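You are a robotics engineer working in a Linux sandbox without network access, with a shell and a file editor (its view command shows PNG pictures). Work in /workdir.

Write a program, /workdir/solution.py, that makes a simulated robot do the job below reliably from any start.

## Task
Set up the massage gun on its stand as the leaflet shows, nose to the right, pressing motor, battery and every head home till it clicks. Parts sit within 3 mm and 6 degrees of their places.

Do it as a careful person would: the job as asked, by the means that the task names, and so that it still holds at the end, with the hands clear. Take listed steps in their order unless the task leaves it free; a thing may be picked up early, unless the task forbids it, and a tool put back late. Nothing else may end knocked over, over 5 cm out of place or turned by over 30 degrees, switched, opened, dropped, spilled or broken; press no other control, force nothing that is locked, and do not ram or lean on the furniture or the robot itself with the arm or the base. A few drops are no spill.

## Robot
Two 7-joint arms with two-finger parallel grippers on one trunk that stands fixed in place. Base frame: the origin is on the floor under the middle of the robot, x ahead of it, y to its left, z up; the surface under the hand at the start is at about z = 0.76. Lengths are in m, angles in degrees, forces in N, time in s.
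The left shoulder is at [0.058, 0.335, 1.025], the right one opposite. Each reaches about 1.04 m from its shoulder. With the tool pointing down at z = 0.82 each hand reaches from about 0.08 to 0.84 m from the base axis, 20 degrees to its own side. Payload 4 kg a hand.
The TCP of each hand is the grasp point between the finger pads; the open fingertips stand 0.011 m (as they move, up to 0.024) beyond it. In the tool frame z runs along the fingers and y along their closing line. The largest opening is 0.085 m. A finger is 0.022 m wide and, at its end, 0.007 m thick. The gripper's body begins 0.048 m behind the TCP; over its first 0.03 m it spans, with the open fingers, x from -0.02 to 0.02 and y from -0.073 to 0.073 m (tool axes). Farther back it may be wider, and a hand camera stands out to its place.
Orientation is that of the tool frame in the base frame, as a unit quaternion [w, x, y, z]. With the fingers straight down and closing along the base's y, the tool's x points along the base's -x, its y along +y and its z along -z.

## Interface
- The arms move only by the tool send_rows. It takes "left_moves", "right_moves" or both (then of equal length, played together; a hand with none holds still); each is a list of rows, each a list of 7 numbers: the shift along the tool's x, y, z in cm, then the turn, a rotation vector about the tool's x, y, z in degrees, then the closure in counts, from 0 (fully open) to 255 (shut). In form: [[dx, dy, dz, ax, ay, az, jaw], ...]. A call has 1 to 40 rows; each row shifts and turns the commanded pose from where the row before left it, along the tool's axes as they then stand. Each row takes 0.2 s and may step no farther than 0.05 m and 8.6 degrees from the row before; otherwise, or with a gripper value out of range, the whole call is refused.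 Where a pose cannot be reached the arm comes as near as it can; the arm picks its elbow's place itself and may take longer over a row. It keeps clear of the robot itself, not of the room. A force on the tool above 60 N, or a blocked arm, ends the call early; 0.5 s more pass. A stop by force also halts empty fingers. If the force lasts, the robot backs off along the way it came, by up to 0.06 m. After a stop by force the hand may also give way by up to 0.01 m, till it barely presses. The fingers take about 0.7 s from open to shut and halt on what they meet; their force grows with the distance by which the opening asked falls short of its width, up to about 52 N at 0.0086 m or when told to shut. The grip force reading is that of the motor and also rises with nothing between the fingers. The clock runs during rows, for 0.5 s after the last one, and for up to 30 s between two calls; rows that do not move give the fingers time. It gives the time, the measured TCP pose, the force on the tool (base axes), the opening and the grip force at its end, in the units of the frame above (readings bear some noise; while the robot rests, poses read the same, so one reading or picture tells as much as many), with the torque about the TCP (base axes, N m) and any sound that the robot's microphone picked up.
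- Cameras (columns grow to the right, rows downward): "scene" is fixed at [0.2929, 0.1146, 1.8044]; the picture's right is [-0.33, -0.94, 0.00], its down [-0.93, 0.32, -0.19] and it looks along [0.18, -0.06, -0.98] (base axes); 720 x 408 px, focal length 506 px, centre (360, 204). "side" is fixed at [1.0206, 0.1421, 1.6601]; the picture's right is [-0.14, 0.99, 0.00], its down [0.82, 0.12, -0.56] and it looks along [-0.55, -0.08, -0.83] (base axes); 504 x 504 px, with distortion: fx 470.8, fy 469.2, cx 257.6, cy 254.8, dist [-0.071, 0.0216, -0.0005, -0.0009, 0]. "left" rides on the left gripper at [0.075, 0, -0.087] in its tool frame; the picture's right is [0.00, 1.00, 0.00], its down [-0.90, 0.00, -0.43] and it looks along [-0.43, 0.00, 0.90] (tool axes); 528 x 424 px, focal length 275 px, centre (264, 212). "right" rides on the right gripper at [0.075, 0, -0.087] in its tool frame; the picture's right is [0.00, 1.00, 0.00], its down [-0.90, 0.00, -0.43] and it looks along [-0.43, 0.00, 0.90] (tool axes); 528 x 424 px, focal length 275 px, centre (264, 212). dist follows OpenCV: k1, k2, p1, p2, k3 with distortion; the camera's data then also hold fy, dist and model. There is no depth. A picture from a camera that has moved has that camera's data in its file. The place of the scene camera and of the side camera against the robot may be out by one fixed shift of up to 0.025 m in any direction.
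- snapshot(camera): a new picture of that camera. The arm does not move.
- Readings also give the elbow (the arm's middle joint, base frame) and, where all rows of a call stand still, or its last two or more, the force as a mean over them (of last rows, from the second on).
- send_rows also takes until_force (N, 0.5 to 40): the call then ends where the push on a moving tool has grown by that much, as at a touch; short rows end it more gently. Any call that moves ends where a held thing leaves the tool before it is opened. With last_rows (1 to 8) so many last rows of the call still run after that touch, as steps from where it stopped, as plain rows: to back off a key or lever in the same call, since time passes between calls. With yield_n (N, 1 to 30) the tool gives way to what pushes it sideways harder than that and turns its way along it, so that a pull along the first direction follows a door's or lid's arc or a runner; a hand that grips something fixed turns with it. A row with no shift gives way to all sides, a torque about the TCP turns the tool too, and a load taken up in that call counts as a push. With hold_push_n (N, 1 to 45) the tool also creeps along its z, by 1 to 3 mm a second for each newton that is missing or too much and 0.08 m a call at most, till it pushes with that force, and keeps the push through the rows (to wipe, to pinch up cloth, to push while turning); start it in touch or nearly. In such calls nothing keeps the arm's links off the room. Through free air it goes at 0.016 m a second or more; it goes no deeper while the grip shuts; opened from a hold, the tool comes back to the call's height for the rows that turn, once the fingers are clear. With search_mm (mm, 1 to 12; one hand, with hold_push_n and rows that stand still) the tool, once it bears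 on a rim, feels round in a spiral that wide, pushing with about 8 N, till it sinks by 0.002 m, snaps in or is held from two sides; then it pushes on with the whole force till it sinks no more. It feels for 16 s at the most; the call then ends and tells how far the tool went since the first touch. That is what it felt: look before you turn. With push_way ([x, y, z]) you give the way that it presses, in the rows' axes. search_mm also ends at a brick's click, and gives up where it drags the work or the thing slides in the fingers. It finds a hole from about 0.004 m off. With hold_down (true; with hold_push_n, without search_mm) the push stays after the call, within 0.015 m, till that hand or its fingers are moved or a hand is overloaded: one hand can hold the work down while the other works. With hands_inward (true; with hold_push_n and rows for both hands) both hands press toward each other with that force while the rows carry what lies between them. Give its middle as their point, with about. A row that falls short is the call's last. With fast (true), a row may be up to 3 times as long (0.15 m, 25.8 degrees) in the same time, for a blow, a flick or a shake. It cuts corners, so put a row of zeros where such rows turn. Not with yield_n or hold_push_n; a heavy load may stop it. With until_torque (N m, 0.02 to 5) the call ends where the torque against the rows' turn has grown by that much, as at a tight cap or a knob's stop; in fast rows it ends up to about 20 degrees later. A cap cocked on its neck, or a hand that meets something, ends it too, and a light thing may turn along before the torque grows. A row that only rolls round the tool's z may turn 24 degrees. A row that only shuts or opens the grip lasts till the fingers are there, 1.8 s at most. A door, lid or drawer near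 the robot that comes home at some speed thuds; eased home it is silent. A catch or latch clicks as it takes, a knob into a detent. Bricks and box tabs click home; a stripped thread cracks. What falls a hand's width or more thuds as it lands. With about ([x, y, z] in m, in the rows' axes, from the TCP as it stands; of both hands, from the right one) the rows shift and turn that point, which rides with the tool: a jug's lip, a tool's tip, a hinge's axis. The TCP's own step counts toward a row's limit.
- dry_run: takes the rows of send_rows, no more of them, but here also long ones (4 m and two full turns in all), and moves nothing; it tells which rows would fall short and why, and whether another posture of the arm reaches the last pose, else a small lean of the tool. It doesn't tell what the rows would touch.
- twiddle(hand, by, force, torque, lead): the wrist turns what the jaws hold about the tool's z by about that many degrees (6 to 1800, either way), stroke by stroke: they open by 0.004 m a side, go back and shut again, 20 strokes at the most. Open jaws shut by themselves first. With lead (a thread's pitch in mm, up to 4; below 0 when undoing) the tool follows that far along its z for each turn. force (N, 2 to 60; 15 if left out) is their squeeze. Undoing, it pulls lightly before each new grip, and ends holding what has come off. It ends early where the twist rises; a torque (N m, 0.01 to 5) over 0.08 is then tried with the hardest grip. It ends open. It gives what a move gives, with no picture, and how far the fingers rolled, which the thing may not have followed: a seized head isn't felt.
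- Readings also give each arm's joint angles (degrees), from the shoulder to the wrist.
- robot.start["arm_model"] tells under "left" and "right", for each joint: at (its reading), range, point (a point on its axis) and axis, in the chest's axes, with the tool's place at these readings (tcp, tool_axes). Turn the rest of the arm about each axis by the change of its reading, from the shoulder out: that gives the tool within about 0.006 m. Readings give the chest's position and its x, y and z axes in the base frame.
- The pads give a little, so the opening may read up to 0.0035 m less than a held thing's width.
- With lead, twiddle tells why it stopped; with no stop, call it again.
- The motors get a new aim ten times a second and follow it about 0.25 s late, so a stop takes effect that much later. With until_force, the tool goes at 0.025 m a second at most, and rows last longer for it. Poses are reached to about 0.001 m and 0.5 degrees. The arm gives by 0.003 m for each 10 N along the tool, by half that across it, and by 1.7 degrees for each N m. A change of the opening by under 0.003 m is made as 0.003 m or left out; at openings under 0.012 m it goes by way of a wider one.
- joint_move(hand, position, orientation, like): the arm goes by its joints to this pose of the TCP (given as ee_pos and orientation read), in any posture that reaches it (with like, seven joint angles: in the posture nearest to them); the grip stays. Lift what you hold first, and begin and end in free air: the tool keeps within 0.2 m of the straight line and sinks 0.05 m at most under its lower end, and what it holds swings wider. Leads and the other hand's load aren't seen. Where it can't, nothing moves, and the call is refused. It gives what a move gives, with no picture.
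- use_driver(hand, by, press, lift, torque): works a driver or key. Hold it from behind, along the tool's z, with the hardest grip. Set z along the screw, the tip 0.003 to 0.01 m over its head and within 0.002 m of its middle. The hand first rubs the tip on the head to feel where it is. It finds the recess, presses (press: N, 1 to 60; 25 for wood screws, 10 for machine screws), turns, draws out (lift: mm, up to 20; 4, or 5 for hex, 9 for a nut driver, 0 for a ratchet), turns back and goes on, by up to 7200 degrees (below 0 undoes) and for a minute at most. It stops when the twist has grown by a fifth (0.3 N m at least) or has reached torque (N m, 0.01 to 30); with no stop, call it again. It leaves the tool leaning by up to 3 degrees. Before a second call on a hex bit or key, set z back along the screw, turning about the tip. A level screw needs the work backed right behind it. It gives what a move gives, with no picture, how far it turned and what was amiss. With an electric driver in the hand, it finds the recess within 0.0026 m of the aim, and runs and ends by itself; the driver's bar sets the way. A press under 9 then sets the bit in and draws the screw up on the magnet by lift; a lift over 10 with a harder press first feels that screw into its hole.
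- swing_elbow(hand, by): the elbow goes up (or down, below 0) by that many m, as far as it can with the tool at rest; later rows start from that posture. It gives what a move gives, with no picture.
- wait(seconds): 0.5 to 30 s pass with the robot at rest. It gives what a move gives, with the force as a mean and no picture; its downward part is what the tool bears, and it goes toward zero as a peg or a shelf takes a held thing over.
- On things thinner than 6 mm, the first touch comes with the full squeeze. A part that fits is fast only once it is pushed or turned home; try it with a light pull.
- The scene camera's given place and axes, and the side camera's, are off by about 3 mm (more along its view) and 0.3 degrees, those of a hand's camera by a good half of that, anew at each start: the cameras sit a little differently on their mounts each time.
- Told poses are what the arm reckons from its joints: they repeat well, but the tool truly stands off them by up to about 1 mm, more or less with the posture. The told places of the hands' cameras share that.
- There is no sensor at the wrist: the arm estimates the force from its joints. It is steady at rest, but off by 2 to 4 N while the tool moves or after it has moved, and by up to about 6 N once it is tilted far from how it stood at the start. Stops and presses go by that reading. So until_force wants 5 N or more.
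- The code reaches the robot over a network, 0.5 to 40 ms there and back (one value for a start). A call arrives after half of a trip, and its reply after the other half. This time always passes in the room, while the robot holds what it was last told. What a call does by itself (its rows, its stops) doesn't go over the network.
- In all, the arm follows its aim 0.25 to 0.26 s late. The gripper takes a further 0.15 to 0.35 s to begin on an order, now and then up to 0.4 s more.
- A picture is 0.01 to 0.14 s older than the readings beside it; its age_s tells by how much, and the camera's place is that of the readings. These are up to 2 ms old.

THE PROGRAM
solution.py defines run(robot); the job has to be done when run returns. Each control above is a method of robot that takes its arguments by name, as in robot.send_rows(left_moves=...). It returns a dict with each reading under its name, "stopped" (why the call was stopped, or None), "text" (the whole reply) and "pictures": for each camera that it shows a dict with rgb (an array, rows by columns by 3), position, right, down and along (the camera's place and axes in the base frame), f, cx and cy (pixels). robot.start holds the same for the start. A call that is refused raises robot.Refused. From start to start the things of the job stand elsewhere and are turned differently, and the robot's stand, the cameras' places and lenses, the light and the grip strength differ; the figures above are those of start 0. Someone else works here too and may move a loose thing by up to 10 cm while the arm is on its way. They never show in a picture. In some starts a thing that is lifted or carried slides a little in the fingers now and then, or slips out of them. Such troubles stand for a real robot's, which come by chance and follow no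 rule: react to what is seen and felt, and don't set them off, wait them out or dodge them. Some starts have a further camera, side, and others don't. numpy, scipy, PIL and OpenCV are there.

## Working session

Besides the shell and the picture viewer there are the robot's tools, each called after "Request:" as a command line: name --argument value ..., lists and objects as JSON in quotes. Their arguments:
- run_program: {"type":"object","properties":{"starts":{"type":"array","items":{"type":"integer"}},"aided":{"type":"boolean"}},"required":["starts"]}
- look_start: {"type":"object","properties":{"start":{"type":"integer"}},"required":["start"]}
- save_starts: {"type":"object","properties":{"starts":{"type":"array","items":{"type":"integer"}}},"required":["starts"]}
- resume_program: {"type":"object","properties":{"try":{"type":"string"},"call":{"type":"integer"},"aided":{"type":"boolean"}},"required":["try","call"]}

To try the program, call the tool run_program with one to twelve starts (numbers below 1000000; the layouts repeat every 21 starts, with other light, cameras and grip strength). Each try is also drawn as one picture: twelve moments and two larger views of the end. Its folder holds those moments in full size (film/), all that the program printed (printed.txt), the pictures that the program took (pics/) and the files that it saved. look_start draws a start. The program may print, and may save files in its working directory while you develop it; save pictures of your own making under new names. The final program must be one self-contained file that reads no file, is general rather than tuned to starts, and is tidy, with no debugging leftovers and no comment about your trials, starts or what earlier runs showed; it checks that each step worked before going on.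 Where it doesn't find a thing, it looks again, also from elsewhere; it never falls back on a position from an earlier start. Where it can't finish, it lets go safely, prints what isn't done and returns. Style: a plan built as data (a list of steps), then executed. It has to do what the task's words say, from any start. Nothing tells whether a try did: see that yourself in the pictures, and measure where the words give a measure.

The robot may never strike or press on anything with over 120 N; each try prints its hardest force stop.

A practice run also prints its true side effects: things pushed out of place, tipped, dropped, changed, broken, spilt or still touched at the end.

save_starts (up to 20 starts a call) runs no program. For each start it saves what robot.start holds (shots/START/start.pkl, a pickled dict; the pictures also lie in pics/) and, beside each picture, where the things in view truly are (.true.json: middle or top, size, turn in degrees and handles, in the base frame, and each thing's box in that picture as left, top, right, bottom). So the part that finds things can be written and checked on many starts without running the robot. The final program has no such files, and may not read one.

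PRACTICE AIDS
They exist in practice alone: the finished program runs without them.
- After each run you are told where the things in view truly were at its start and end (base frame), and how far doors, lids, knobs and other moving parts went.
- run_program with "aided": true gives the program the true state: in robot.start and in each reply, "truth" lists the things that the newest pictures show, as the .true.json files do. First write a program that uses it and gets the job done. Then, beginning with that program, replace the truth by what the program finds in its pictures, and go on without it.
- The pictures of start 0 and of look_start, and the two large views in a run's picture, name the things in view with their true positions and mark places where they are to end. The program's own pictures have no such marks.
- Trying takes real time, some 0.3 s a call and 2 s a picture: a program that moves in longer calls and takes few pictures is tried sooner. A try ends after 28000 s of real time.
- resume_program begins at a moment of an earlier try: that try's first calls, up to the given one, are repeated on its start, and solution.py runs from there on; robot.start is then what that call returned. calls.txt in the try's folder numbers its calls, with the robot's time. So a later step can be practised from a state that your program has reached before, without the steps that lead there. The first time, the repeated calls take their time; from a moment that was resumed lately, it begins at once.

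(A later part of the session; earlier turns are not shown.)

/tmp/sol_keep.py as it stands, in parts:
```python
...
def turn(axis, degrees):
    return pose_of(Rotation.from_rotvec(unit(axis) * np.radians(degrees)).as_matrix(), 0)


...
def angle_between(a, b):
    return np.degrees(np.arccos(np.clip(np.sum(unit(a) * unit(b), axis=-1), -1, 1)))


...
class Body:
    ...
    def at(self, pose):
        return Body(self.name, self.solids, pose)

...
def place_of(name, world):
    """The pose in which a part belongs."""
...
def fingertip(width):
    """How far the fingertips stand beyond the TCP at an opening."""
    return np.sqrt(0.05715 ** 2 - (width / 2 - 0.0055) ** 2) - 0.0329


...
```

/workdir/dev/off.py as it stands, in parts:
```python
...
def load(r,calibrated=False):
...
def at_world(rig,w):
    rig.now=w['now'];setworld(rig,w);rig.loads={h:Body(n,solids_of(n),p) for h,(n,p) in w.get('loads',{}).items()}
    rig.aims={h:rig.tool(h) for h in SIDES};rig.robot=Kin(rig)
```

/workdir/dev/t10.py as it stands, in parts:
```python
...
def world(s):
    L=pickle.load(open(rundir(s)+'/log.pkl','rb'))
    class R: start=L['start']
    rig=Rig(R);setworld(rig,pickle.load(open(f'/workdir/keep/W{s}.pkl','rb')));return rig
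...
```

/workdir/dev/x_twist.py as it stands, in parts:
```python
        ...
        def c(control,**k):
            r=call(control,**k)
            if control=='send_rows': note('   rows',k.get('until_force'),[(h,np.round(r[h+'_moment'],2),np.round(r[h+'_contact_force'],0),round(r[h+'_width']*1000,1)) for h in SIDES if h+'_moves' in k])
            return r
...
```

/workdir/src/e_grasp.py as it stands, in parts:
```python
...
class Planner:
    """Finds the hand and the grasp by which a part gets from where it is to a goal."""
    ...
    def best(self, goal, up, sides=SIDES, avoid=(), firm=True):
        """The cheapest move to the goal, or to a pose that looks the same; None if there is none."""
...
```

```bash
cd /workdir; cat > dev/t60.py <<'P'
exec(open('/workdir/dev/off.py').read())
rig,V,L=load('034_start73474',True)
w=[w for w in L['worlds'] if 'no room' in w['tag']][0]
def show(m):
    if m is None: return None
    g=m.grip;c=g[:3,3]+g[:3,2]*fingertip(m.width)
    return f"{m.side[0]}{m.cost:.1f} p{angle_between(-g[:3,2],Z):.0f} z{c[2]*1000:.0f} w{m.width*1000:.0f}+{(m.opening-m.width)*1000:.0f}"
for name,gone in (('fork',()),('fork',('wedge','thumb','cushion','bullet','flat')),('wedge',()),('wedge',('thumb','cushion','bullet','flat')),('thumb',()),('thumb',('cushion','bullet','flat'))):
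  out=[]
  for a in (0,6,-6,16,-16,35):
    at_world(rig,w)
    for n in gone: rig.world.pop(n)
    rig.world['fork']=rig.world['fork'].at(place_of('fork',rig.world))
    goal=place_of(name,rig.world);part=rig.world[name]=rig.world[name].at(goal@turn(Z,a))
    out.append(f"{a}: {show(Planner(rig,part).best(goal,Z))}")
  print(name,len(gone),' | '.join(out))
P
OMP_NUM_THREADS=1 python3 dev/t60.py
```

```text
fork 0 0: r3.2 p45 z59 w35+12 | 6: None | -6: r3.3 p45 z59 w35+12 | 16: None | -16: r3.2 p45 z59 w35+7 | 35: l3.0 p15 z58 w35+20
fork 5 0: r0.2 p15 z36 w36+20 | 6: r0.3 p15 z36 w36+20 | -6: r0.2 p15 z36 w36+20 | 16: r0.4 p15 z36 w36+20 | -16: r0.5 p15 z36 w36+20 | 35: l0.4 p30 z38 w36+20
wedge 0 0: l3.7 p90 z56 w34+12 | 6: l3.5 p90 z56 w34+7 | -6: None | 16: l4.0 p30 z54 w34+7 | -16: None | 35: l2.6 p15 z54 w34+20
wedge 4 0: l3.7 p90 z56 w34+12 | 6: l3.2 p90 z56 w34+12 | -6: None | 16: l2.7 p90 z56 w34+20 | -16: None | 35: l2.4 p45 z52 w34+20
thumb 0 0: r1.8 p30 z48 w21+20 | 6: l3.5 p15 z45 w28+7 | -6: r1.4 p30 z46 w21+20 | 16: None | -16: r1.5 p30 z48 w21+20 | 35: r2.9 p30 z48 w21+20
thumb 3 0: r0.9 p45 z44 w21+12 | 6: r1.0 p45 z46 w21+20 | -6: r0.5 p45 z44 w21+20 | 16: l2.3 p75 z49 w28+12 | -16: r0.6 p45 z44 w21+20 | 35: l1.8 p30 z46 w28+20
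```

```bash
cd /workdir; ls; ls dev keep src; wc -l src/*; cat mk.sh
```

```text
cam.py
dev
keep
mk.sh
pics
rect.py
runs
shots
solution.py
src
src_bak3
src_bak4
src_bak5
src_bak6
src_bak7
start0
tr.py
v
dev:
always_aim.py
col.py
collect.py
collect2.py
dups.py
e1.py
e2.py
e3.py
e4.py
e5.py
ed.py
ends.py
fake.py
kin.py
lib0.py
off.py
plan.sh
shape.py
sum.sh
t1.py
t10.py
t11.py
t12.py
t13.py
t14.py
t15.py
t16.py
t17.py
t18.py
t19.py
t2.py
t20.py
t21.py
t22.py
t23.py
t24.py
t25.py
t26.py
t27.py
t28.py
t29.py
t3.py
t30.py
t31.py
t32.py
t33.py
t34.py
t4.py
t40.py
t41.py
t42.py
t5.py
t50.py
t51.py
t52.py
t53.py
t54.py
t55.py
t56.py
t57.py
t58.py
t59.py
t6.py
t60.py
t7.py
t8.py
t9.py
trace.py
wrap.py
x1.py
x2.py
x3.py
x4.py
x4a.py
x_twist.py

keep:
018_start0
018_start10
018_start2
018_start4
018_start5
018_start8
019_start10
019_start11
019_start12
019_start13
019_start14
019_start15
019_start16
019_start5
020_start14
020_start17
020_start18
026_start1
026_start11
026_start19
026_start20
026_start3
026_start6
026_start7
026_start9
028_start21
028_start23
028_start25
028_start26
028_start27
028_start29
028_start31
028_start32
028_start33
028_start34
029_start116673
029_start16326
029_start168019
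029_start2355
029_start259265
029_start27335
029_start46677
029_start5443
029_start64066
029_start778
029_start8491
029_start86117
030_start1301
030_start1724
030_start2143
030_start3069
030_start4214
030_start430
030_start431
030_start5013
030_start6120
030_start7346
030_start871
030_start872
032_start73474
W0.pkl
W1.pkl
W10.pkl
W2.pkl
W3.pkl
W4.pkl
W5.pkl
W6.pkl
W7.pkl
W8.pkl
W9.pkl
clean_029.py
clean_032.py

src:
a_geometry.py
b_models.py
c_vision.py
d_rig.py
e_grasp.py
f_eyes.py
f_fitting.py
g_job.py
   201 src/a_geometry.py
   312 src/b_models.py
   463 src/c_vision.py
   285 src/d_rig.py
   290 src/e_grasp.py
   255 src/f_eyes.py
   100 src/f_fitting.py
   451 src/g_job.py
  2357 total
#!/bin/bash
# mk.sh [extra dev files...] : builds solution.py
cd /workdir
python3 - "$@" <<'P'
import sys,glob
parts=[open(f).read().rstrip('\n') for f in sorted(glob.glob('src/[a-z]_*.py'))]
s='\n\n\n'.join(parts)+'\n'
for f in sys.argv[1:]: s+=open(f).read()
open('solution.py','w').write(s)
compile(s,'solution.py','exec')
P
wc -l solution.py
```

```bash
cd /workdir; cat src/g_job.py
```

```text
# ----------------------------------------------------------------- the job

ATTEMPTS = 9
# How far a part may be from its place (m, degrees), and how far the cameras may be out in measuring that.
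TOLERANCE, BLUR = np.array([0.003, 6]), np.array([0.002, 4])
# By how many degrees the parts that have a heading may be off it before they are turned back.
PLAY = {"motor": 1.2, "fork": 3, "wedge": 3, "thumb": 4}
PIN, PIN_DEPTH, PIN_PLAY = fingertip(0) - 0.006, 6, 0.012
PIN_LEANS = ((50, 18), (75, 20), (60, 9), (0, 10), (0, 0))
STAND_PLACE = (0, -24, BOARD_HEIGHT)


def deviation(pose, goal, part):
    """How far a part at a pose is from a goal, in m and in degrees."""
    error = inverse(nearest_alike(goal, part.at(pose))) @ pose
    return np.linalg.norm(moved(error, part.middle) - part.middle), np.degrees(np.linalg.norm(twist_of(error)[3:]))


class Job:
    """The steps of the plan, and the handling that they share."""

    def __init__(self, robot):
        self.rig = Rig(robot)
        self.eyes, self.world = Eyes(self.rig), self.rig.world
        self.failed_grips = []
        self.doubted = {}
        self.homed = set()
        self.offers = 0

    # Taking and leaving things.

    def grasp(self, move, views):
        """Comes up to a part, makes sure that it is still there and closes on it."""
        rig, side, part = self.rig, move.side, self.world[move.name]
        tool = part.pose @ move.grip
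        rig.grip(side, move.opening)
        if not rig.travel(side, backed_off(tool, Z, move.run_up), [tool, shift(move.lift) @ tool],
                          clear_way=other(side) not in rig.loads):
            self.failed_grips.append(tool)
            raise Trouble(f"there is no way to the {part.name}")
        view = rig.picture(side)
        found = fit([settled(part)], [*views, view], self.eyes.others(part.name), FINE[2:])[0].body
        evidence = find_edges(found, view, self.eyes.others(part.name), 2 * MM).evidence
        if len(evidence) > 10 and evidence.mean() < 0 and not (
                part.name in self.doubted and apart(self.doubted[part.name], part) < 0.005):
            self.doubted[part.name] = part
            rig.nudge(side, 0.04 * Z, until_force=TOUCH_FORCE)
            raise Trouble(f"the {part.name} isn't where it was")
        self.eyes.update(found.at(nearest_alike(found.pose, part)))
        tool = view.as_told(self.world[part.name].pose) @ move.grip
        rig.slide(side, backed_off(tool, Z, move.run_up))
        rig.slide(side, tool, 0.005, until_force=TOUCH_FORCE)
        there = np.linalg.norm(rig.tool(side)[:3, 3] - tool[:3, 3]) < 0.004
        if not there or abs(rig.grip(side, 0) - move.width) > 0.006:
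            self.failed_grips.append(tool)
            self.let_go(side, Z, move.opening)
            raise Trouble(f"the fingers missed the {part.name}")

    def take(self, move, views):
        rig, side = self.rig, move.side
        self.grasp(move, views)
        if not rig.nudge(side, move.lift, 0.005, until_force=25) and self.holds(side):
            self.failed_grips.append(rig.tool(side))
            rig.slide(side, self.world[move.name].pose @ move.grip, 0.005, until_force=TOUCH_FORCE)
            self.let_go(side, Z, move.opening)
            raise Trouble(f"the {move.name} doesn't come free")
        rig.loads[side] = self.world.pop(move.name).at(inverse(move.grip))
        self.expect_load(side)

    def shove(self, move):
        """Pushes a part aside with shut fingers."""
        rig, side, part = self.rig, move.side, self.world[move.name]
        rig.grip(side, 0)
        if not rig.travel(side, backed_off(move.tool, Z), [move.tool, shift(move.offset) @ move.tool]):
            raise Trouble(f"there is no way to the {part.name}")
        if rig.slide(side, move.tool, 0.005, until_force=TOUCH_FORCE):
            rig.nudge(side, move.offset + 0.004 * unit(move.offset), 0.003, until_force=TOUCH_FORCE)
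            self.world[part.name] = part.at(shift(move.offset) @ part.pose)
        rig.slide(side, backed_off(rig.tool(side), Z), 0.005, until_force=15)
        rig.grip(side, WIDEST / 2)

    def holds(self, side):
        self.rig.settle()
        return self.rig.width(side) > 0.008

    def expect_load(self, side):
        if not self.holds(side):
            raise Trouble(f"the {self.rig.loads[side].name} has slipped out of the fingers")

    def let_go(self, side, up, opening):
        """Opens the fingers and draws them back."""
        rig = self.rig
        rig.relax(side)
        rig.grip(side, opening)
        rig.slide(side, backed_off(rig.aims[side], up), 0.005, until_force=15)

    def release(self, side, up, extra):
        part = self.rig.load(side)
        self.let_go(side, up, self.rig.width(side) + extra)
        del self.rig.loads[side]
        self.world[part.name] = part

    def carry(self, side, goal, up):
        """Takes the held part to just short of a goal; gives the tool's pose at the goal, or None."""
        tool = Planner(self.rig, self.rig.load(side)).setting(side, goal, up)
        if tool is None or not self.rig.travel(side, shift(BACK_OFF * up) @ tool, [tool]):
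            return None
        self.expect_load(side)
        return tool

    def lay_down(self, side, first_choice=()):
        """Leaves the held part in the open."""
        planner = Planner(self.rig, self.rig.load(side))
        for rest in itertools.chain(first_choice, planner.rests(), planner.rests(makeshift=True)):
            tool = self.carry(side, rest, Z)
            if tool is not None:
                self.rig.slide(side, shift(0.012 * Z) @ tool, 0.005, until_force=TOUCH_FORCE)
                if not self.rig.now["stopped"]:
                    self.rig.slide(side, shift(-0.02 * Z) @ tool, 0.0015, until_force=6)
                self.expect_load(side)
                self.release(side, Z, 0.02)
                return
        raise Trouble(f"there is nowhere to leave the {self.rig.loads[side].name}")

    # Putting a part in its place.

    def watch(self, side, place):
        """Pictures of a held part over its socket, by its own hand and, if it finds a place, by the other.

        The other looks across the ways in which the part's tip can swing between the pads.
        """
        rig, part = self.rig, self.rig.load(side)
        views = [rig.picture(side)]
        mouth = place @ shift(SOCKETS[part.name][1] * MM * Z)
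        rim = [0.015 * direction(azimuth, 0) + 0.002 * Z for azimuth in range(0, 360, 60)]
        points = np.vstack([moved(mouth, rim), moved(part.pose, rim), moved(part.pose, np.add(rim, 0.02 * Z))])
        lowered = rig.hand(side, shift(-BACK_OFF * place[:3, 2]) @ rig.tool(side))
        hiding, closing = self.eyes.others() + rig.limb(side)[:3] + [lowered], rig.tool(side)[:3, 1]
        for swing in [closing] * (part.name == "ball") + [np.cross(closing, part.pose[:3, 2])]:
            with contextlib.suppress(Trouble):
                views.append(self.eyes.close_view(points, [other(side)], 0.2, hiding, views, 15, swing,
                                                  keep_clear=[lowered, LITTER], clear_way=False))
        return views

    def line_up(self, side, views, guess):
        """Measures the held part and its socket; gives the tool's pose with the part home."""
        rig, part = self.rig, self.rig.load(side)
        held, host = self.eyes.measure(side, views, guess)
        if host.quality < 0:
            rig.outdated = True
            raise Trouble(f"the {host.body.name} isn't where it was")
        if held.quality < -0.2:
            raise Trouble(f"the {part.name} can't be made out in the fingers")
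        seen = part.at(views[0].as_told(held.body.pose))
        rig.loads[side] = part.at(inverse(rig.tool(side)) @ seen.pose)
        distance, angle = deviation(seen.pose, part.pose, part)
        if distance > 0.005 or angle > 8:
            raise Trouble(f"the {part.name} has slid in the fingers")
        return nearest_alike(views[0].as_told(place_of(part.name, self.world)), seen) @ inverse(rig.loads[side].pose)

    def steady(self, name, sides, hands=(), aim=True):
        """Takes hold of a seated part and may turn it to its heading; gives the hand that holds it."""
        rig, part = self.rig, self.world[name]
        heading = nearest_alike(place_of(name, self.world), part)[:3, 0]
        goal = frame(part.pose[:3, 2], heading, part.pose[:3, 3]) if aim else part.pose
        move = Planner(rig, part, besides=hands).best(goal, Z, sides)
        if move is None:
            raise Trouble(f"there is no room to hold the {name}")
        self.grasp(move._replace(lift=0 * Z), [])
        if aim:
            held = self.world[name].pose
            turning = frame(held[:3, 2], heading, held[:3, 3]) @ inverse(held)
            rig.slide(move.side, turning @ rig.aims[move.side], until_force=15)
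        self.eyes.update(part.at(goal))
        return move.side

    def drive(self, fitting):
        """Gets the held part into its socket, presses it home and lets go of it.

        One that stands well in its socket but doesn't click is left there, to be taken by another grip.
        """
        rig, side, name = self.rig, fitting.side, fitting.name
        try:
            if name == "ball":
                before, hands = self.world["motor"].pose, [rig.hand(side, fitting.home), rig.hand(side)]
                brace = self.steady("motor", [other(side)], hands, not fitting.is_in())
                fitting.brace(brace, self.world["motor"].pose @ inverse(before))
            if not fitting.enter():
                raise Trouble(f"the {name} doesn't find its way in")
            fitting.press()
            is_home = fitting.is_home()
            if is_home or fitting.stands():
                self.release(side, fitting.up, RELEASE)
            if not is_home:
                raise Trouble(f"the {name} doesn't go home")
        except Trouble:
            if side in rig.loads:
                self.pull_back(fitting)
            raise
        finally:
            for brace in fitting.braces:
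                self.let_go(brace, Z, WIDEST)
        self.accept(name)

    def accept(self, name):
        """Takes note that a part is home."""
        self.homed.add(name)
        self.eyes.seated.append(name)
        self.eyes.update(self.world[name].at(nearest_alike(place_of(name, self.world), self.world[name])))

    def insert(self, side):
        """Takes the held part to its socket, lines it up and drives it home."""
        rig, name = self.rig, self.rig.loads[side].name
        place = place_of(name, self.world)
        if self.carry(side, place, place[:3, 2]) is None:
            self.lay_down(side)
            raise Trouble(f"the {name} can't be put in as it is held")
        views = self.watch(side, place)
        fitting = Fitting(rig, side, self.line_up(side, views, self.eyes.find_held(side, views)))
        try:
            rig.slide(side, fitting.above(fitting.depth + 0.009), 0.005, until_force=TOUCH_FORCE)
            views = [rig.picture(camera) for camera in (side, other(side))[:len(views)]]
            fitting.home = self.line_up(side, views, rig.load(side))
        except Trouble:
            self.pull_back(fitting)
            raise
        self.drive(fitting)

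    def drive_in_place(self, name, sides, views):
        """Takes hold of a part that sticks in its socket, and drives it home from there."""
        rig, part, place = self.rig, self.world[name], place_of(name, self.world)
        move = Planner(rig, part).best(part.pose, place[:3, 2], sides, self.failed_grips)
        if move is None:
            raise Trouble(f"no grasp gets at the {name}")
        self.grasp(move._replace(lift=0 * Z), views)
        self.failed_grips.append(rig.tool(move.side))
        part = self.world.pop(name)
        rig.loads[move.side] = part.at(inverse(move.grip))
        self.drive(Fitting(rig, move.side, shift(place[:3, 3] - part.pose[:3, 3]) @ rig.tool(move.side)))

    def pull_back(self, fitting):
        """Draws the held part away from its socket, or leaves it there if it sticks."""
        if fitting.name != "ball" or fitting.braces or not fitting.is_in():
            self.rig.slide(fitting.side, fitting.above(BACK_OFF), 0.005, until_force=20)
        if fitting.is_in() and self.holds(fitting.side):
            self.release(fitting.side, fitting.up, RELEASE)

    def advance(self, name):
        """One move towards getting a part home."""
        for side, load in list(self.rig.loads.items()):
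            if load.name == name and self.offers < 2:
                self.offers += 1
                return self.insert(side)
            self.lay_down(side)
        self.offers = 0
        views = self.eyes.inspect(name)
        sides = SIDES if name != "ball" else ["right" if self.world["motor"].pose[1, 0] < 0 else "left"]
        part, place = self.world[name], place_of(name, self.world)
        distance = np.linalg.norm(part.pose[:3, 3] - place[:3, 3])
        if distance < 0.016 and angle_between(part.pose[:3, 2], place[:3, 2]) < 20:
            if name in self.homed or name == "handle" and distance < TOLERANCE[0]:
                return self.eyes.seated.append(name)
            if name == "ball":
                return self.drive_in_place(name, sides, views)
        move, direct = next_move(self.rig, name, sides, self.eyes.loose(), self.failed_grips)
        if move is None:
            raise Trouble(f"no grasp gets at the {name}")
        if isinstance(move, Shove):
            return self.shove(move)
        self.take(move, views if move.name == name else self.eyes.inspect(move.name))
        return self.insert(move.side) if direct else self.lay_down(move.side, [move.goal])

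    def recover(self):
        for side in list(self.rig.loads):
            if not self.holds(side):
                self.eyes.forget(self.rig.load(side))
                del self.rig.loads[side]
                self.rig.grip(side, WIDEST / 2)
        if self.rig.outdated:
            self.rig.outdated = False
            self.eyes.survey()

    # Turning the stand, with the shut fingers of both hands as pins in its two wells.

    def sweep(self, goal):
        """Poses by which the stand turns to a goal with most room around it."""
        stand, board = self.world["stand"], self.world["board"]
        bodies = self.rig.things(("stand", "board"))[1:] + [holders(board)]
        edge = stand.solids[0].skin(0.012)
        shares = np.linspace(0, 1, 61)
        turned = between(pose_of(stand.pose[:3, :3], 0), pose_of(goal[:3, :3], 0), shares)
        best, most = None, 0.003
        for u, v in itertools.product((0, -12, 12), (0, -12, 12, -24, -36, -48)):
            bulge = np.sqrt(np.abs(np.sin(np.pi * shares)))[:, None] * (board.pose[:3, :3] @ [u * MM, v * MM, 0])
            poses = turned.copy()
            poses[:, :3, 3] = np.linspace(stand.pose[:3, 3], goal[:3, 3], len(shares)) + bulge
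            room = clearance(bodies, moved(poses[4:], edge)).min() - 0.05 * np.hypot(u, v) * MM
            if room > most and moved(inverse(board.pose), poses[:, :3, 3])[:, 1].min() > -0.07:
                best, most = poses, room
        if best is None:
            raise Trouble("there is no room to turn the stand")
        return best

    def pin_paths(self, side, track):
        """Ways to lead shut fingers along a track: the tool's poses, and the arm's postures at some of them."""
        rig, sign = self.rig, 1 if side == "left" else -1
        for (inward, lean), outward in itertools.product(PIN_LEANS, (90, 60, 120, 30, 150, 0, 180)):
            attitude = frame(direction(-inward * sign, lean - 90), direction(outward * sign, 0), 0) @ shift(-PIN * Z)
            path = np.array([shift(point) @ attitude for point in track])
            if hand_clearance(rig.things(["stand"]), path, 0).min() > 0.008:
                for posture in itertools.islice(rig.reaches(side, shift(BACK_OFF * Z) @ path[0], path[::7]), 1):
                    yield path, [rig.arms[side].solve(tool, posture) for tool in path[::7]]

    def poise(self, wells):
        """Takes the hands to above the wells; gives paths for them along as much of the wells' way as has room."""
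        rig = self.rig
        for side in SIDES:
            rig.park(side)
            rig.grip(side, 0)
        for share in (1, 0.6, 0.3):
            tracks = wells[np.linspace(0, share * (len(wells) - 1), 36).round().astype(int)].swapaxes(0, 1)
            for (left, lefts), (right, rights) in itertools.product(*map(self.pin_paths, SIDES, tracks)):
                paths = dict(zip(SIDES, (left, right)))
                if all(rig.room("right", b[None], rig.limb("left", a), 0.04)[0] > 0.03 for a, b in zip(lefts, rights)):
                    if not all(rig.travel(side, shift(BACK_OFF * Z) @ path[0], path[::7], clear_way=False)
                               for side, path in paths.items()):
                        break
                    return paths
        raise Trouble("there is no way to the stand's wells")

    def swivel(self, goal):
        """Turns the stand towards a goal, as far as that goes without crossing the hands; gives about its pose."""
        rig, poses = self.rig, self.sweep(goal)
        wells = moved(poses, [(x * MM, y * MM, (STAND_HEIGHT - PIN_DEPTH) * MM) for x, y, _ in WELLS.values()])
        wells = wells[:, np.argsort(-wells[len(poses) // 4, :, 1])]
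        crossed = (wells[:, 0, 1] - wells[:, 1, 1] < -0.02) & (np.arange(len(poses)) > len(poses) // 4)
        pins = wells + np.linspace(0, PIN_PLAY, len(wells))[:, None, None] * unit(np.gradient(wells, axis=0))
        paths = self.poise(pins[:crossed.argmax()] if crossed.any() else pins)
        try:
            for side, path in paths.items():
                rig.slide(side, path[0], 0.005, until_force=12)
                if rig.tool(side)[2, 3] - path[0][2, 3] > 0.005:
                    raise Trouble("the fingers missed the stand's wells")
            rig.follow(paths)
        finally:
            for side in SIDES:
                rig.relax(side)
                rig.nudge(side, BACK_OFF * Z, 0.005)
                rig.grip(side, WIDEST / 2)
        tips = [moved(rig.tool(side), PIN * Z) - BACK_OFF * Z for side in SIDES]
        return poses[np.linalg.norm(pins - tips, axis=-1).sum(-1).argmin()]

    # The steps.

    def survey(self, _):
        self.eyes.survey()

    def skew(self):
        return angle_between(self.world["stand"].pose[:3, 0], -Y)

    def face(self, _):
        """Turns the stand if it stands so that the gun's nose wouldn't point to the right."""
        for _ in range(5):
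            if self.skew() < TOLERANCE[1]:
                return
            goal = frame(Z, -Y, moved(self.world["board"].pose, np.array(STAND_PLACE) * MM))
            try:
                self.eyes.follow_stand(self.swivel(goal))
            except Trouble:
                self.eyes.survey()
        if self.skew() > TOLERANCE[1]:
            raise Trouble("it still stands askew")

    def install(self, name):
        """Gets a part home, and first what takes it if that has come adrift."""
        self.failed_grips.clear()
        trouble = "it took too many moves"
        for _ in range(ATTEMPTS):
            if name in self.eyes.seated:
                return
            if SOCKETS[name][0] not in ["stand", *self.eyes.seated]:
                self.install(SOCKETS[name][0])
            try:
                self.advance(name)
            except Trouble as latest:
                trouble = str(latest)
                self.recover()
        if name not in self.eyes.seated:
            raise Trouble(trouble)

    def review(self, _):
        """Looks the set over, so that what has come out is put in again."""
        self.eyes.look_over()

    def is_turned(self, name):
        """Whether a seated part is off its heading by more than its play."""
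        return name in self.eyes.seated and PLAY[name] < abs(
            angle_between(self.world[name].pose[:3, 0], self.world["stand"].pose[:3, 1]) - 90)

    def aim(self, name):
        """Turns a seated part back to its heading if a look from above bears out that it has turned."""
        for _ in range(3):
            if self.is_turned(name):
                self.eyes.look_down_on(name)
            if not self.is_turned(name):
                return
            side = self.steady(name, SIDES)
            self.let_go(side, Z, self.rig.width(side) + RELEASE)
            self.eyes.look_over()
        if self.is_turned(name):
            raise Trouble("it stays turned")

    def withdraw(self, _):
        for side in list(self.rig.loads):
            self.lay_down(side)
        for side in SIDES:
            self.rig.park(side)

    def check(self, _):
        amiss = [name for name in PARTS if name not in self.eyes.seated or np.greater(
            deviation(self.world[name].pose, place_of(name, self.world), self.world[name]), TOLERANCE + BLUR).any()]
        if amiss:
            raise Trouble("out of place: " + ", ".join(amiss))


LEAFLET = ("battery", "handle", "motor", "ball", "fork", "wedge", "thumb", "cushion", "bullet", "flat")
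PLAN = [
    ("survey", "table"),
    ("face", "stand"),
    *(("install", part) for part in LEAFLET),
    ("review", "set"),
    *(("install", part) for part in LEAFLET),
    *(("aim", part) for part in PLAY),
    ("withdraw", "hands"),
    ("check", "set"),
]


def run(robot):
    job, undone = Job(robot), {}
    for action, thing in PLAN:
        try:
            getattr(job, action)(thing)
            undone.pop((action, thing), None)
        except Exception as trouble:
            undone[action, thing] = trouble
        if "stand" not in job.world:
            print("Not done: all of the job.")
            break
    for (action, thing), trouble in undone.items():
        print(f"Not done: {action} the {thing} ({trouble}).")
```

```bash
cd /workdir; cat src/e_grasp.py src/f_fitting.py
```

```text
# -------------------------------------------------------- choosing a grasp

BITES = {0.014: 0.0, 0.009: 0.12, 0.005: 0.35, 0.002: 0.7}
OPENINGS = {0.02: 0.0, 0.012: 0.25, 0.007: 0.7}
RELEASE = 0.005
BACK_OFF, SHORT_RUN_UP = 0.06, 0.035
EASY, HARD = 2.7, 5.0

Style = namedtuple("Style", "grips usable width cost firm")
Move = namedtuple("Move", "cost name side grip width opening run_up lift goal")
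Shove = namedtuple("Shove", "cost name side tool offset")
# The tool's poses with the tips of the shut fingers at the origin.
POKES = np.array([frame(direction(azimuth, lean - 90), direction(heading, 0), 0) @ shift(-fingertip(0) * Z)
                  for azimuth, lean in [(0, 0), *itertools.product(range(0, 360, 45), (22, 38))]
                  for heading in range(0, 360, 30)])
POKE_RISES = (-0.003, 0.003, 0.008)


@functools.lru_cache(maxsize=None)
def styles(name):
    """The ways to hold a part. Each has the tool's pose in the part for every turn about its axis."""
    part = [Body(name, part_solids(name), np.eye(4))]
    found = []
    for spot in PARTS[name].holds:
        for tilt, bite in itertools.product(spot.tilts, BITES):
            grip = spot.pose @ turn(Y, 180 + tilt) @ shift((bite - fingertip(spot.width)) * Z)
            grips = np.array([turn(Z, angle) @ grip for angle in spot.spins])
            tested = grips if PARTS[name].symmetry else grips[:1]
            usable = np.min([hand_clearance(part, tested @ shift(error * MM), spot.width + 2 * MM, MM)
                             for error in (X + Z, Z - X)], axis=0) > 0.3 * MM
            if usable.any():
                cost = spot.cost + BITES[bite] + 0.2 * (min(abs(tilt), 90) / 55) ** 2
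                found.append(Style(grips, usable, spot.width, cost, spot.firm))
    return sorted(found, key=lambda style: style.cost)


def backed_off(tools, up, distance=BACK_OFF):
    """Tool poses drawn back between the fingers' own way and `up`, with no sideways shift."""
    closing = tools[..., :3, 1]
    way = up - closing * np.sum(up * closing, -1, keepdims=True) - tools[..., :3, 2]
    backed = tools.copy()
    backed[..., :3, 3] += distance * unit(way)
    return backed


def is_seated(part, bodies):
    """Whether a part reaches into a hole or over a peg, so that it only comes off along its axis."""
    return clearance(bodies, moved(part.pose, [0, 0, 0.002])[None], 0.005) < -0.005


def lift_for(part, bodies):
    """The shift that frees a part."""
    if is_seated(part, bodies):
        return BACK_OFF * part.pose[:3, 2]
    ways = np.array([Z] + [direction(azimuth, 65) for azimuth in range(0, 360, 45)])
    shares = np.array([0.012, 0.025, 0.04, 0.06])
    points = moved(part.pose, part.corners) + (ways[:, None] * shares[:, None])[:, :, None]
    room = np.minimum(clearance(bodies, points), 0.2 * shares).sum(1)
    return BACK_OFF * ways[np.argmax(room + 0.001 * ways[:, 2])]


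def tightness(room, least):
    return np.where(room < least, np.inf, 1.5 * np.maximum(0, 1 - room / 0.008) ** 2)


class Planner:
    """Finds the hand and the grasp by which a part gets from where it is to a goal."""

    def __init__(self, rig, part, without=(), besides=()):
        self.rig, self.part = rig, part
        self.bodies = rig.things((part.name, *without)) + list(besides)
        self.lift = lift_for(part, self.bodies)
        self.picks = {}

    def strains(self, *tool_stacks):
        """For each side: postures for the first poses, and the worst strain over all the nearby ones."""
        found = {}
        for side, arm in self.rig.arms.items():
            postures, strain = arm.postures(np.concatenate(tool_stacks))
            count = len(tool_stacks[0])
            found[side] = postures[:count], 0.5 * strain.reshape(len(tool_stacks), count, -1).max(0)
        return found

    def room(self, room, checks):
        """Brings each grip's room down to the least around the hand at (poses, opening) pairs."""
        room = np.array(room, float)
        for tools, width in checks:
            live = room > 0
            if live.any():
                room[live] = np.minimum(room[live], hand_clearance(self.bodies, tools[live], width, 0.01))
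        return room

    def first_sieve(self, tools, width):
        """Full room for the poses that the fingers fit into and that don't point up, none for the others."""
        fits = tools[:, 2, 2] < 0.2
        if fits.any():
            fits[fits] = clearance(self.bodies, moved(tools[fits], hand_model(round(width / MM))[1][::4]), MM) > 0
        return np.where(fits, 0.01, 0)

    def pick(self, index):
        """For one style: the openings and run-ups to come with, and each side's postures and costs."""
        if index not in self.picks:
            style = styles(self.part.name)[index]
            tools = self.part.pose @ style.grips
            above, lifted = backed_off(tools, Z), shift(self.lift) @ tools
            openings = np.minimum(style.width + np.array(list(OPENINGS)), WIDEST)
            shut = self.room(self.first_sieve(tools, style.width) * style.usable,
                             [(shift(share * self.lift) @ tools, style.width) for share in (0, 0.3, 0.6)])
            shut[self.room(0.01 * (shut > 0), [(lifted, style.width)]) < 0.004] = 0
            cramped = self.room(0.01 * (shut > 0), [(above, openings[0])]) < 0.004
            near = self.room(0.01 * (shut > 0) * cramped, [(backed_off(tools, Z, SHORT_RUN_UP), openings[1])])
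            shut[cramped & (near < 0.004)] = 0
            costs = np.array([cost + 0.8 * cramped + tightness(self.room(shut, [
                (backed_off(tools, Z, back), opening) for back in (0, 0.012, 0.03)]), 0.0008)
                for opening, cost in zip(openings, OPENINGS.values())])
            strains = self.strains(tools, above, lifted) if np.isfinite(costs).any() else {}
            self.picks[index] = (openings[costs.argmin(0)], np.where(cramped, SHORT_RUN_UP, BACK_OFF)), {
                side: (postures, strain + costs.min(0)[:, None] + 0.3 * self.rig.effort(side, postures))
                for side, (postures, strain) in strains.items() if np.isfinite(strain + costs.min(0)[:, None]).any()}
        return self.picks[index]

    def put(self, grips, width, goal, up, slack=0.0):
        """For each side, the postures and costs of setting the part down at the goal with some grips."""
        tools, width = shift(slack * up) @ goal @ grips, width - slack
        hover, away = shift(BACK_OFF * up) @ tools, backed_off(tools, up)
        loose = min(width + RELEASE, WIDEST)
        room = self.room(self.first_sieve(tools, width),
                         [(backed_off(tools, up, back), loose) for back in (0, 0.012, 0.03)]
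                         + [(shift(rise * up) @ tools, width) for rise in (0.012, 0.03)])
        room[self.room(0.01 * (room > 0), [(hover, width), (away, loose)]) < 0.005] = 0
        strains = self.strains(hover, tools, away) if room.max() > 0 else {}
        return {side: (postures, strain + tightness(room, 0.0003)[:, None])
                for side, (postures, strain) in strains.items()}

    def best(self, goal, up, sides=SIDES, avoid=(), firm=True):
        """The cheapest move to the goal, or to a pose that looks the same; None if there is none."""
        symmetry = PARTS[self.part.name].symmetry
        best = None
        for index, style in enumerate(styles(self.part.name)):
            if best and style.cost + 0.5 > best.cost:
                break
            (openings, run_ups), picks = self.pick(index)
            able = [side for side in sides if side in picks and (style.firm or not firm)]
            puts = self.put(style.grips, style.width, goal, up) if able else {}
            if not puts:
                continue
            count = len(style.grips)
            apart = (np.arange(count)[:, None] - np.arange(count)) * 360 / count
            mismatch = np.where(apart % symmetry == 0, 0, np.inf) if symmetry else np.zeros_like(apart)
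            tools = self.part.pose @ style.grips
            for tried in avoid:
                mismatch[np.abs(tools - tried)[:, :3, :3].max((1, 2)) < 0.1] += 0.7
            for side in able:
                (start, start_cost), (end, end_cost) = (
                    (postures[np.arange(count), costs.argmin(1)], costs.min(1))
                    for postures, costs in (picks[side], puts[side]))
                costs = (style.cost + start_cost[:, None] + end_cost + mismatch
                         + 0.8 * self.rig.effort(side, end, start[:, None]))
                i, j = np.unravel_index(costs.argmin(), costs.shape)
                if costs[i, j] < (best.cost if best else np.inf):
                    best = Move(costs[i, j], self.part.name, side, style.grips[i], style.width, openings[i],
                                run_ups[i], self.lift, goal @ style.grips[j] @ inverse(style.grips[i]))
        return best

    def setting(self, side, goal, up):
        """The handiest tool pose that sets the held part down at the goal or one alike; None if there is none."""
        grip = inverse(self.rig.loads[side].pose)
        grips = np.array([turn(Z, angle) @ grip for angle in range(0, 360, PARTS[self.part.name].symmetry or 15)])
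        puts = self.put(grips, self.rig.width(side), goal, up, slack=1.5 * MM)
        if not puts:
            return None
        postures, costs = puts[side]
        costs = (costs + 0.5 * self.rig.effort(side, postures)).min(1)
        return goal @ grips[costs.argmin()] if np.isfinite(costs.min()) else None

    def pick_cost(self):
        """What the easiest grasp costs, wherever the part is to go."""
        least = np.inf
        for index, style in enumerate(styles(self.part.name)):
            if style.cost < least:
                least = min([least, *(style.cost + costs.min() for _, costs in self.pick(index)[1].values())])
        return least

    def poke(self, offset):
        """The handiest way for shut fingers to push the part by an offset; None if there is none."""
        spots = moved(self.part.pose, np.array([PARTS[self.part.name].patch, (0, 0, 22)]) * MM)
        aims = [(spot + rise * Z, cost + 30 * rise) for spot, cost in zip(spots, (0, 1)) for rise in POKE_RISES]
        tools = np.concatenate([shift(aim) @ POKES for aim, _ in aims])
        extras = np.concatenate([cost + 0.4 * (POKES[:, 2, 2] > -0.9) for _, cost in aims])
        meets = touches = hand_clearance([self.part], tools, 0, MM) < -0.004
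        for _ in range(16):
            tools[touches, :3, 3] -= 0.004 * unit(offset)
            touches = np.minimum(*(hand_clearance([self.part], backed_off(tools, Z, back), 0, 0.003)
                                   for back in (0, 0.015))) < 0.002
        room = self.room(0.01 * (meets & ~touches), [(shift(share * offset) @ backed_off(tools, Z, back), 0)
                                                     for share in (0, 0.5, 1) for back in (0, 0.02, BACK_OFF)])
        strains = self.strains(tools, backed_off(tools, Z), shift(offset) @ tools) if room.max() > 0 else {}
        costs = {side: (strain + 0.3 * self.rig.effort(side, postures)).min(1) + tightness(room, 0.001) + extras
                 for side, (postures, strain) in strains.items()}
        return cheapest(Shove(cost.min(), self.part.name, side, tools[cost.argmin()], offset)
                        for side, cost in costs.items() if np.isfinite(cost.min()))

    def shove(self, misses):
        """A push that makes a part much easier to take, or any push if it can't be taken at all; else None."""
        board, present = self.rig.world["board"], self.pick_cost() + 0.6 * misses
        if present < 2.2 or self.part.pose[2, 2] > 0.9:
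            return None
        points = moved(self.part.pose, self.part.corners) + 0.003 * Z
        walls = [holders(board) if body is board else body for body in self.bodies[1:]]
        offsets = [length * direction(azimuth, 0) for azimuth in range(0, 360, 20) for length in (0.02, 0.035, 0.06)]
        least = min(0, clearance(self.bodies, points[None])[0]) - MM
        offsets = [offset for offset in offsets if moved(inverse(board.pose), self.part.centre() + offset)[1] > -0.12
                   and clearance(self.bodies, points + np.linspace(0.2, 1, 5)[:, None, None] * offset).min() > least]
        offsets.sort(key=lambda way: 0.15 * np.linalg.norm(way) - clearance(walls, (points + way)[None], 0.025)[0])
        shoves = []
        for poke in itertools.islice(filter(None, map(self.poke, offsets)), 6):
            after = min(Planner(self.rig, self.part.at(shift(poke.offset) @ self.part.pose)).pick_cost(), 2 * HARD)
            shoves += [poke._replace(cost=after + 0.4 * poke.cost)] if after < present - 1 else []
        return cheapest(shoves)

    def rests(self, makeshift=False):
        """Poses in which the part can be left in the open, the handiest first; makeshift ones needn't last."""
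        name, board = self.part.name, self.rig.world["board"]
        floors = [body for body in self.bodies if body.name in ("board", "stand")]
        rim = np.array([0.04 * direction(azimuth, 0) for azimuth in range(0, 360, 45)])
        spots = []
        for u, v in itertools.product(range(-220, 500, 20), range(-60, 81, 20)):
            spot = ground(moved(board.pose, [u * MM, v * MM, 0.1]), floors)
            room = clearance(self.bodies[1:], spot + np.array([rim + 0.02 * Z, rim + 0.12 * Z]), 0.06)
            level = all(abs(ground(spot + offset + 0.1 * Z, floors)[2] - spot[2]) < MM for offset in rim)
            if level and spot[2] < board.pose[2, 3] + 0.02 and room.min() > 0:
                spots.append((np.linalg.norm(spot - self.part.centre()) - 6 * room.sum(), *spot))
        chosen = []
        for _, *spot in sorted(spots):
            if all(np.linalg.norm(np.subtract(spot, earlier)) > 0.1 for earlier in chosen):
                chosen.append(spot)
        upright = [np.eye(4)] if name in WELLS and self.part.pose[2, 2] > 0.9 else []
        attitudes = upright + [turn(Z, heading + 90) @ PARTS[name].rests[0] for heading in (180, 225, 135, 270, 90)]
        if makeshift:
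            attitudes = [turn(Z, angle) @ attitude for angle in (0, 45, -45, 90, -90)
                         for attitude in (pose_of(self.part.pose[:3, :3], 0), np.eye(4))]
        for spot, attitude in itertools.product(chosen[:3], attitudes):
            foot = [*moved(attitude, self.part.middle)[:2], moved(attitude, self.part.corners)[:, 2].min()]
            yield shift(np.subtract(spot, foot)) @ attitude

    def detour(self, sides, avoid):
        """The cheapest move to a rest in the open from which the part gets to its place."""
        best, feasible = None, 0
        for rest in self.rests() if np.isfinite(self.pick_cost()) else []:
            first = self.best(rest, Z, SIDES, avoid, firm=False)
            if first is None or best and first.cost > best.cost:
                continue
            place = place_of(self.part.name, self.rig.world)
            second = Planner(self.rig, self.part.at(rest)).best(place, place[:3, 2], sides) if sides else first
            feasible += second is not None
            cost = first.cost + (second.cost if second else 10)
            if best is None or cost < best.cost:
                best = first._replace(cost=cost)
            if feasible == 3 or second and second.cost < 1.2:
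                break
        return best


def cheapest(moves):
    return min((move for move in moves if move), key=lambda move: move.cost, default=None)


def next_move(rig, name, sides, loose, avoid):
    """What to move next to get a part to its place, and whether that move takes it there.

    It is the part itself, if need be after a shove or by way of a rest in the open, or a loose one that is in the way.
    """
    part, place = rig.world[name], place_of(name, rig.world)

    def options(planner):
        direct = planner.best(place, place[:3, 2], sides, avoid)
        return direct, planner.detour(sides, avoid) if direct is None or direct.cost > EASY else None

    planner = Planner(rig, part)
    direct, detour = options(planner)
    move = cheapest([direct, detour and detour._replace(cost=detour.cost + 0.3)])
    if move is None or move.cost > HARD:
        for blocker in (rig.world[other_name] for other_name in loose if other_name != name):
            if np.linalg.norm(blocker.centre() - part.centre()) < 0.13:
                freed = cheapest(options(Planner(rig, part, [blocker.name])))
                aside = freed and Planner(rig, blocker).detour((), avoid)
                move = cheapest([move, aside and aside._replace(cost=aside.cost + freed.cost)])
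    if move is None or move.cost > EASY and move.name == name:
        move = planner.shove(len(avoid)) or move
    return move, move is not None and move is direct
# ------------------------------------------------------- fitting by touch

TOUCH_FORCE, SETTING_FORCE, LEANING_FORCE, HEAVING_FORCES = 9, 15, 27, (38, 50)
ARM_GIVE = 0.0012
PECKS = np.array([0 * Z] + [0.0017 * direction(azimuth, 0) for azimuth in (0, 180, 60, 240, 120, 300)]
                 + [0.0034 * direction(azimuth, 0) for azimuth in range(20, 380, 40)])
# How far a pushing hand may stray unheeded, and how far it is led back in one step (m and rad).
UNHEEDED, AMENDS = np.repeat([0.0005, 0.008], 3), np.repeat([0.002, 0.012], 3)


class Fitting:
    """A held part on its way into its socket; home is the tool's pose at the end of that way."""

    def __init__(self, rig, side, home):
        self.rig, self.side, self.home = rig, side, home
        self.name, self.clicks = rig.loads[side].name, rig.clicks
        self.up, self.depth = place_of(self.name, rig.world)[:3, 2], SOCKETS[self.name][1] * MM
        self.braces = {}

    def brace(self, hand, motion):
        """Takes note of a hand that holds the work and has moved it a little."""
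        self.braces[hand] = self.rig.tool(hand)
        self.home, self.up = motion @ self.home, motion[:3, :3] @ self.up

    def above(self, height, aside=0):
        return shift(height * self.up + aside) @ self.home

    def rise(self, hand, pose):
        return (self.rig.tool(hand)[:3, 3] - pose[:3, 3]) @ self.up

    def gap(self):
        """How far the part still has to go."""
        return self.rise(self.side, self.home) - sum(self.rise(*brace) for brace in self.braces.items())

    def is_in(self):
        return self.gap() < self.depth - 0.004

    def stands(self):
        """Whether the part is in so far that it can be let go of."""
        return self.is_in() if self.name == "handle" else self.gap() < self.depth / 2

    def is_home(self):
        return abs(self.gap()) < 0.003 if self.name == "handle" else self.rig.clicks > self.clicks

    def force(self):
        return max(np.linalg.norm(self.rig.force(hand)) for hand in (self.side, *self.braces))

    def enter(self):
        """Lowers the part into its socket, trying round about if it meets the rim; tells whether it is in."""
        rig = self.rig
        for aside in PECKS @ frame(self.up, X + Y, 0)[:3, :3].T:
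            if self.is_in():
                break
            rig.aims.update({hand: rig.tool(hand) for hand in self.braces})
            goals = {self.side: self.above(self.depth + 0.005, aside), **self.braces}
            rig.follow({hand: between(rig.aims[hand], goal, (1 / 3, 2 / 3, 1)) for hand, goal in goals.items()})
            rig.slide(self.side, self.above(-TOUCH_FORCE * ARM_GIVE, aside), 0.002, until_force=TOUCH_FORCE)
        return self.is_in()

    def lean(self, tracks, force):
        """Builds up a push step by step; tells whether the part still bears it squarely, short of home.

        The arms give, and not only along the push: each hand is led back to its track, and a brace pushes back.
        """
        rig = self.rig
        for _ in range(20):
            tracks[self.side] = shift(self.rise(self.side, tracks[self.side]) * self.up) @ tracks[self.side]
            errors = {hand: np.r_[track[:3, 3] - rig.tool(hand)[:3, 3], twist_of(track @ inverse(rig.tool(hand)))[3:]]
                      for hand, track in tracks.items()}
            if self.is_home() or self.gap() < -0.008 or max(np.linalg.norm(e[:3]) for e in errors.values()) > 0.007:
                return False
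            if self.force() > force or self.rise(self.side, rig.aims[self.side]) > 0.024:
                return self.stands()
            paths = {}
            for hand, error in errors.items():
                amends = twist(np.clip(error - np.clip(error, -UNHEEDED, UNHEEDED), -AMENDS, AMENDS))
                aim, step = rig.aims[hand], 0.003 * self.up * (1 if hand in self.braces else -1)
                paths[hand] = [pose_of(amends[:3, :3] @ aim[:3, :3], aim[:3, 3] + amends[:3, 3] + step)]
            if not rig.follow(paths):
                break
        return False

    def heave(self, force):
        """Raises the push to a force in one go, since an arm that dwells on a hard push counts as blocked."""
        rig, present = self.rig, max(self.force(), 15)
        shares = 1 + np.arange(1, 17) * 3 / present
        rig.follow({hand: between(rig.tool(hand), rig.aims[hand], shares) for hand in (self.side, *self.braces)},
                   until_force=max(force - present, 5))

    def press(self):
        """Pushes the part ever harder till it clicks or, if it has no click, till it bottoms."""
        tracks = {self.side: self.rig.tool(self.side), **self.braces}
        if self.name == "handle":
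            self.lean(tracks, SETTING_FORCE)
        else:
            for force in HEAVING_FORCES:
                if not self.lean(tracks, LEANING_FORCE):
                    break
                self.heave(force)
        self.rig.relax(*tracks)
```

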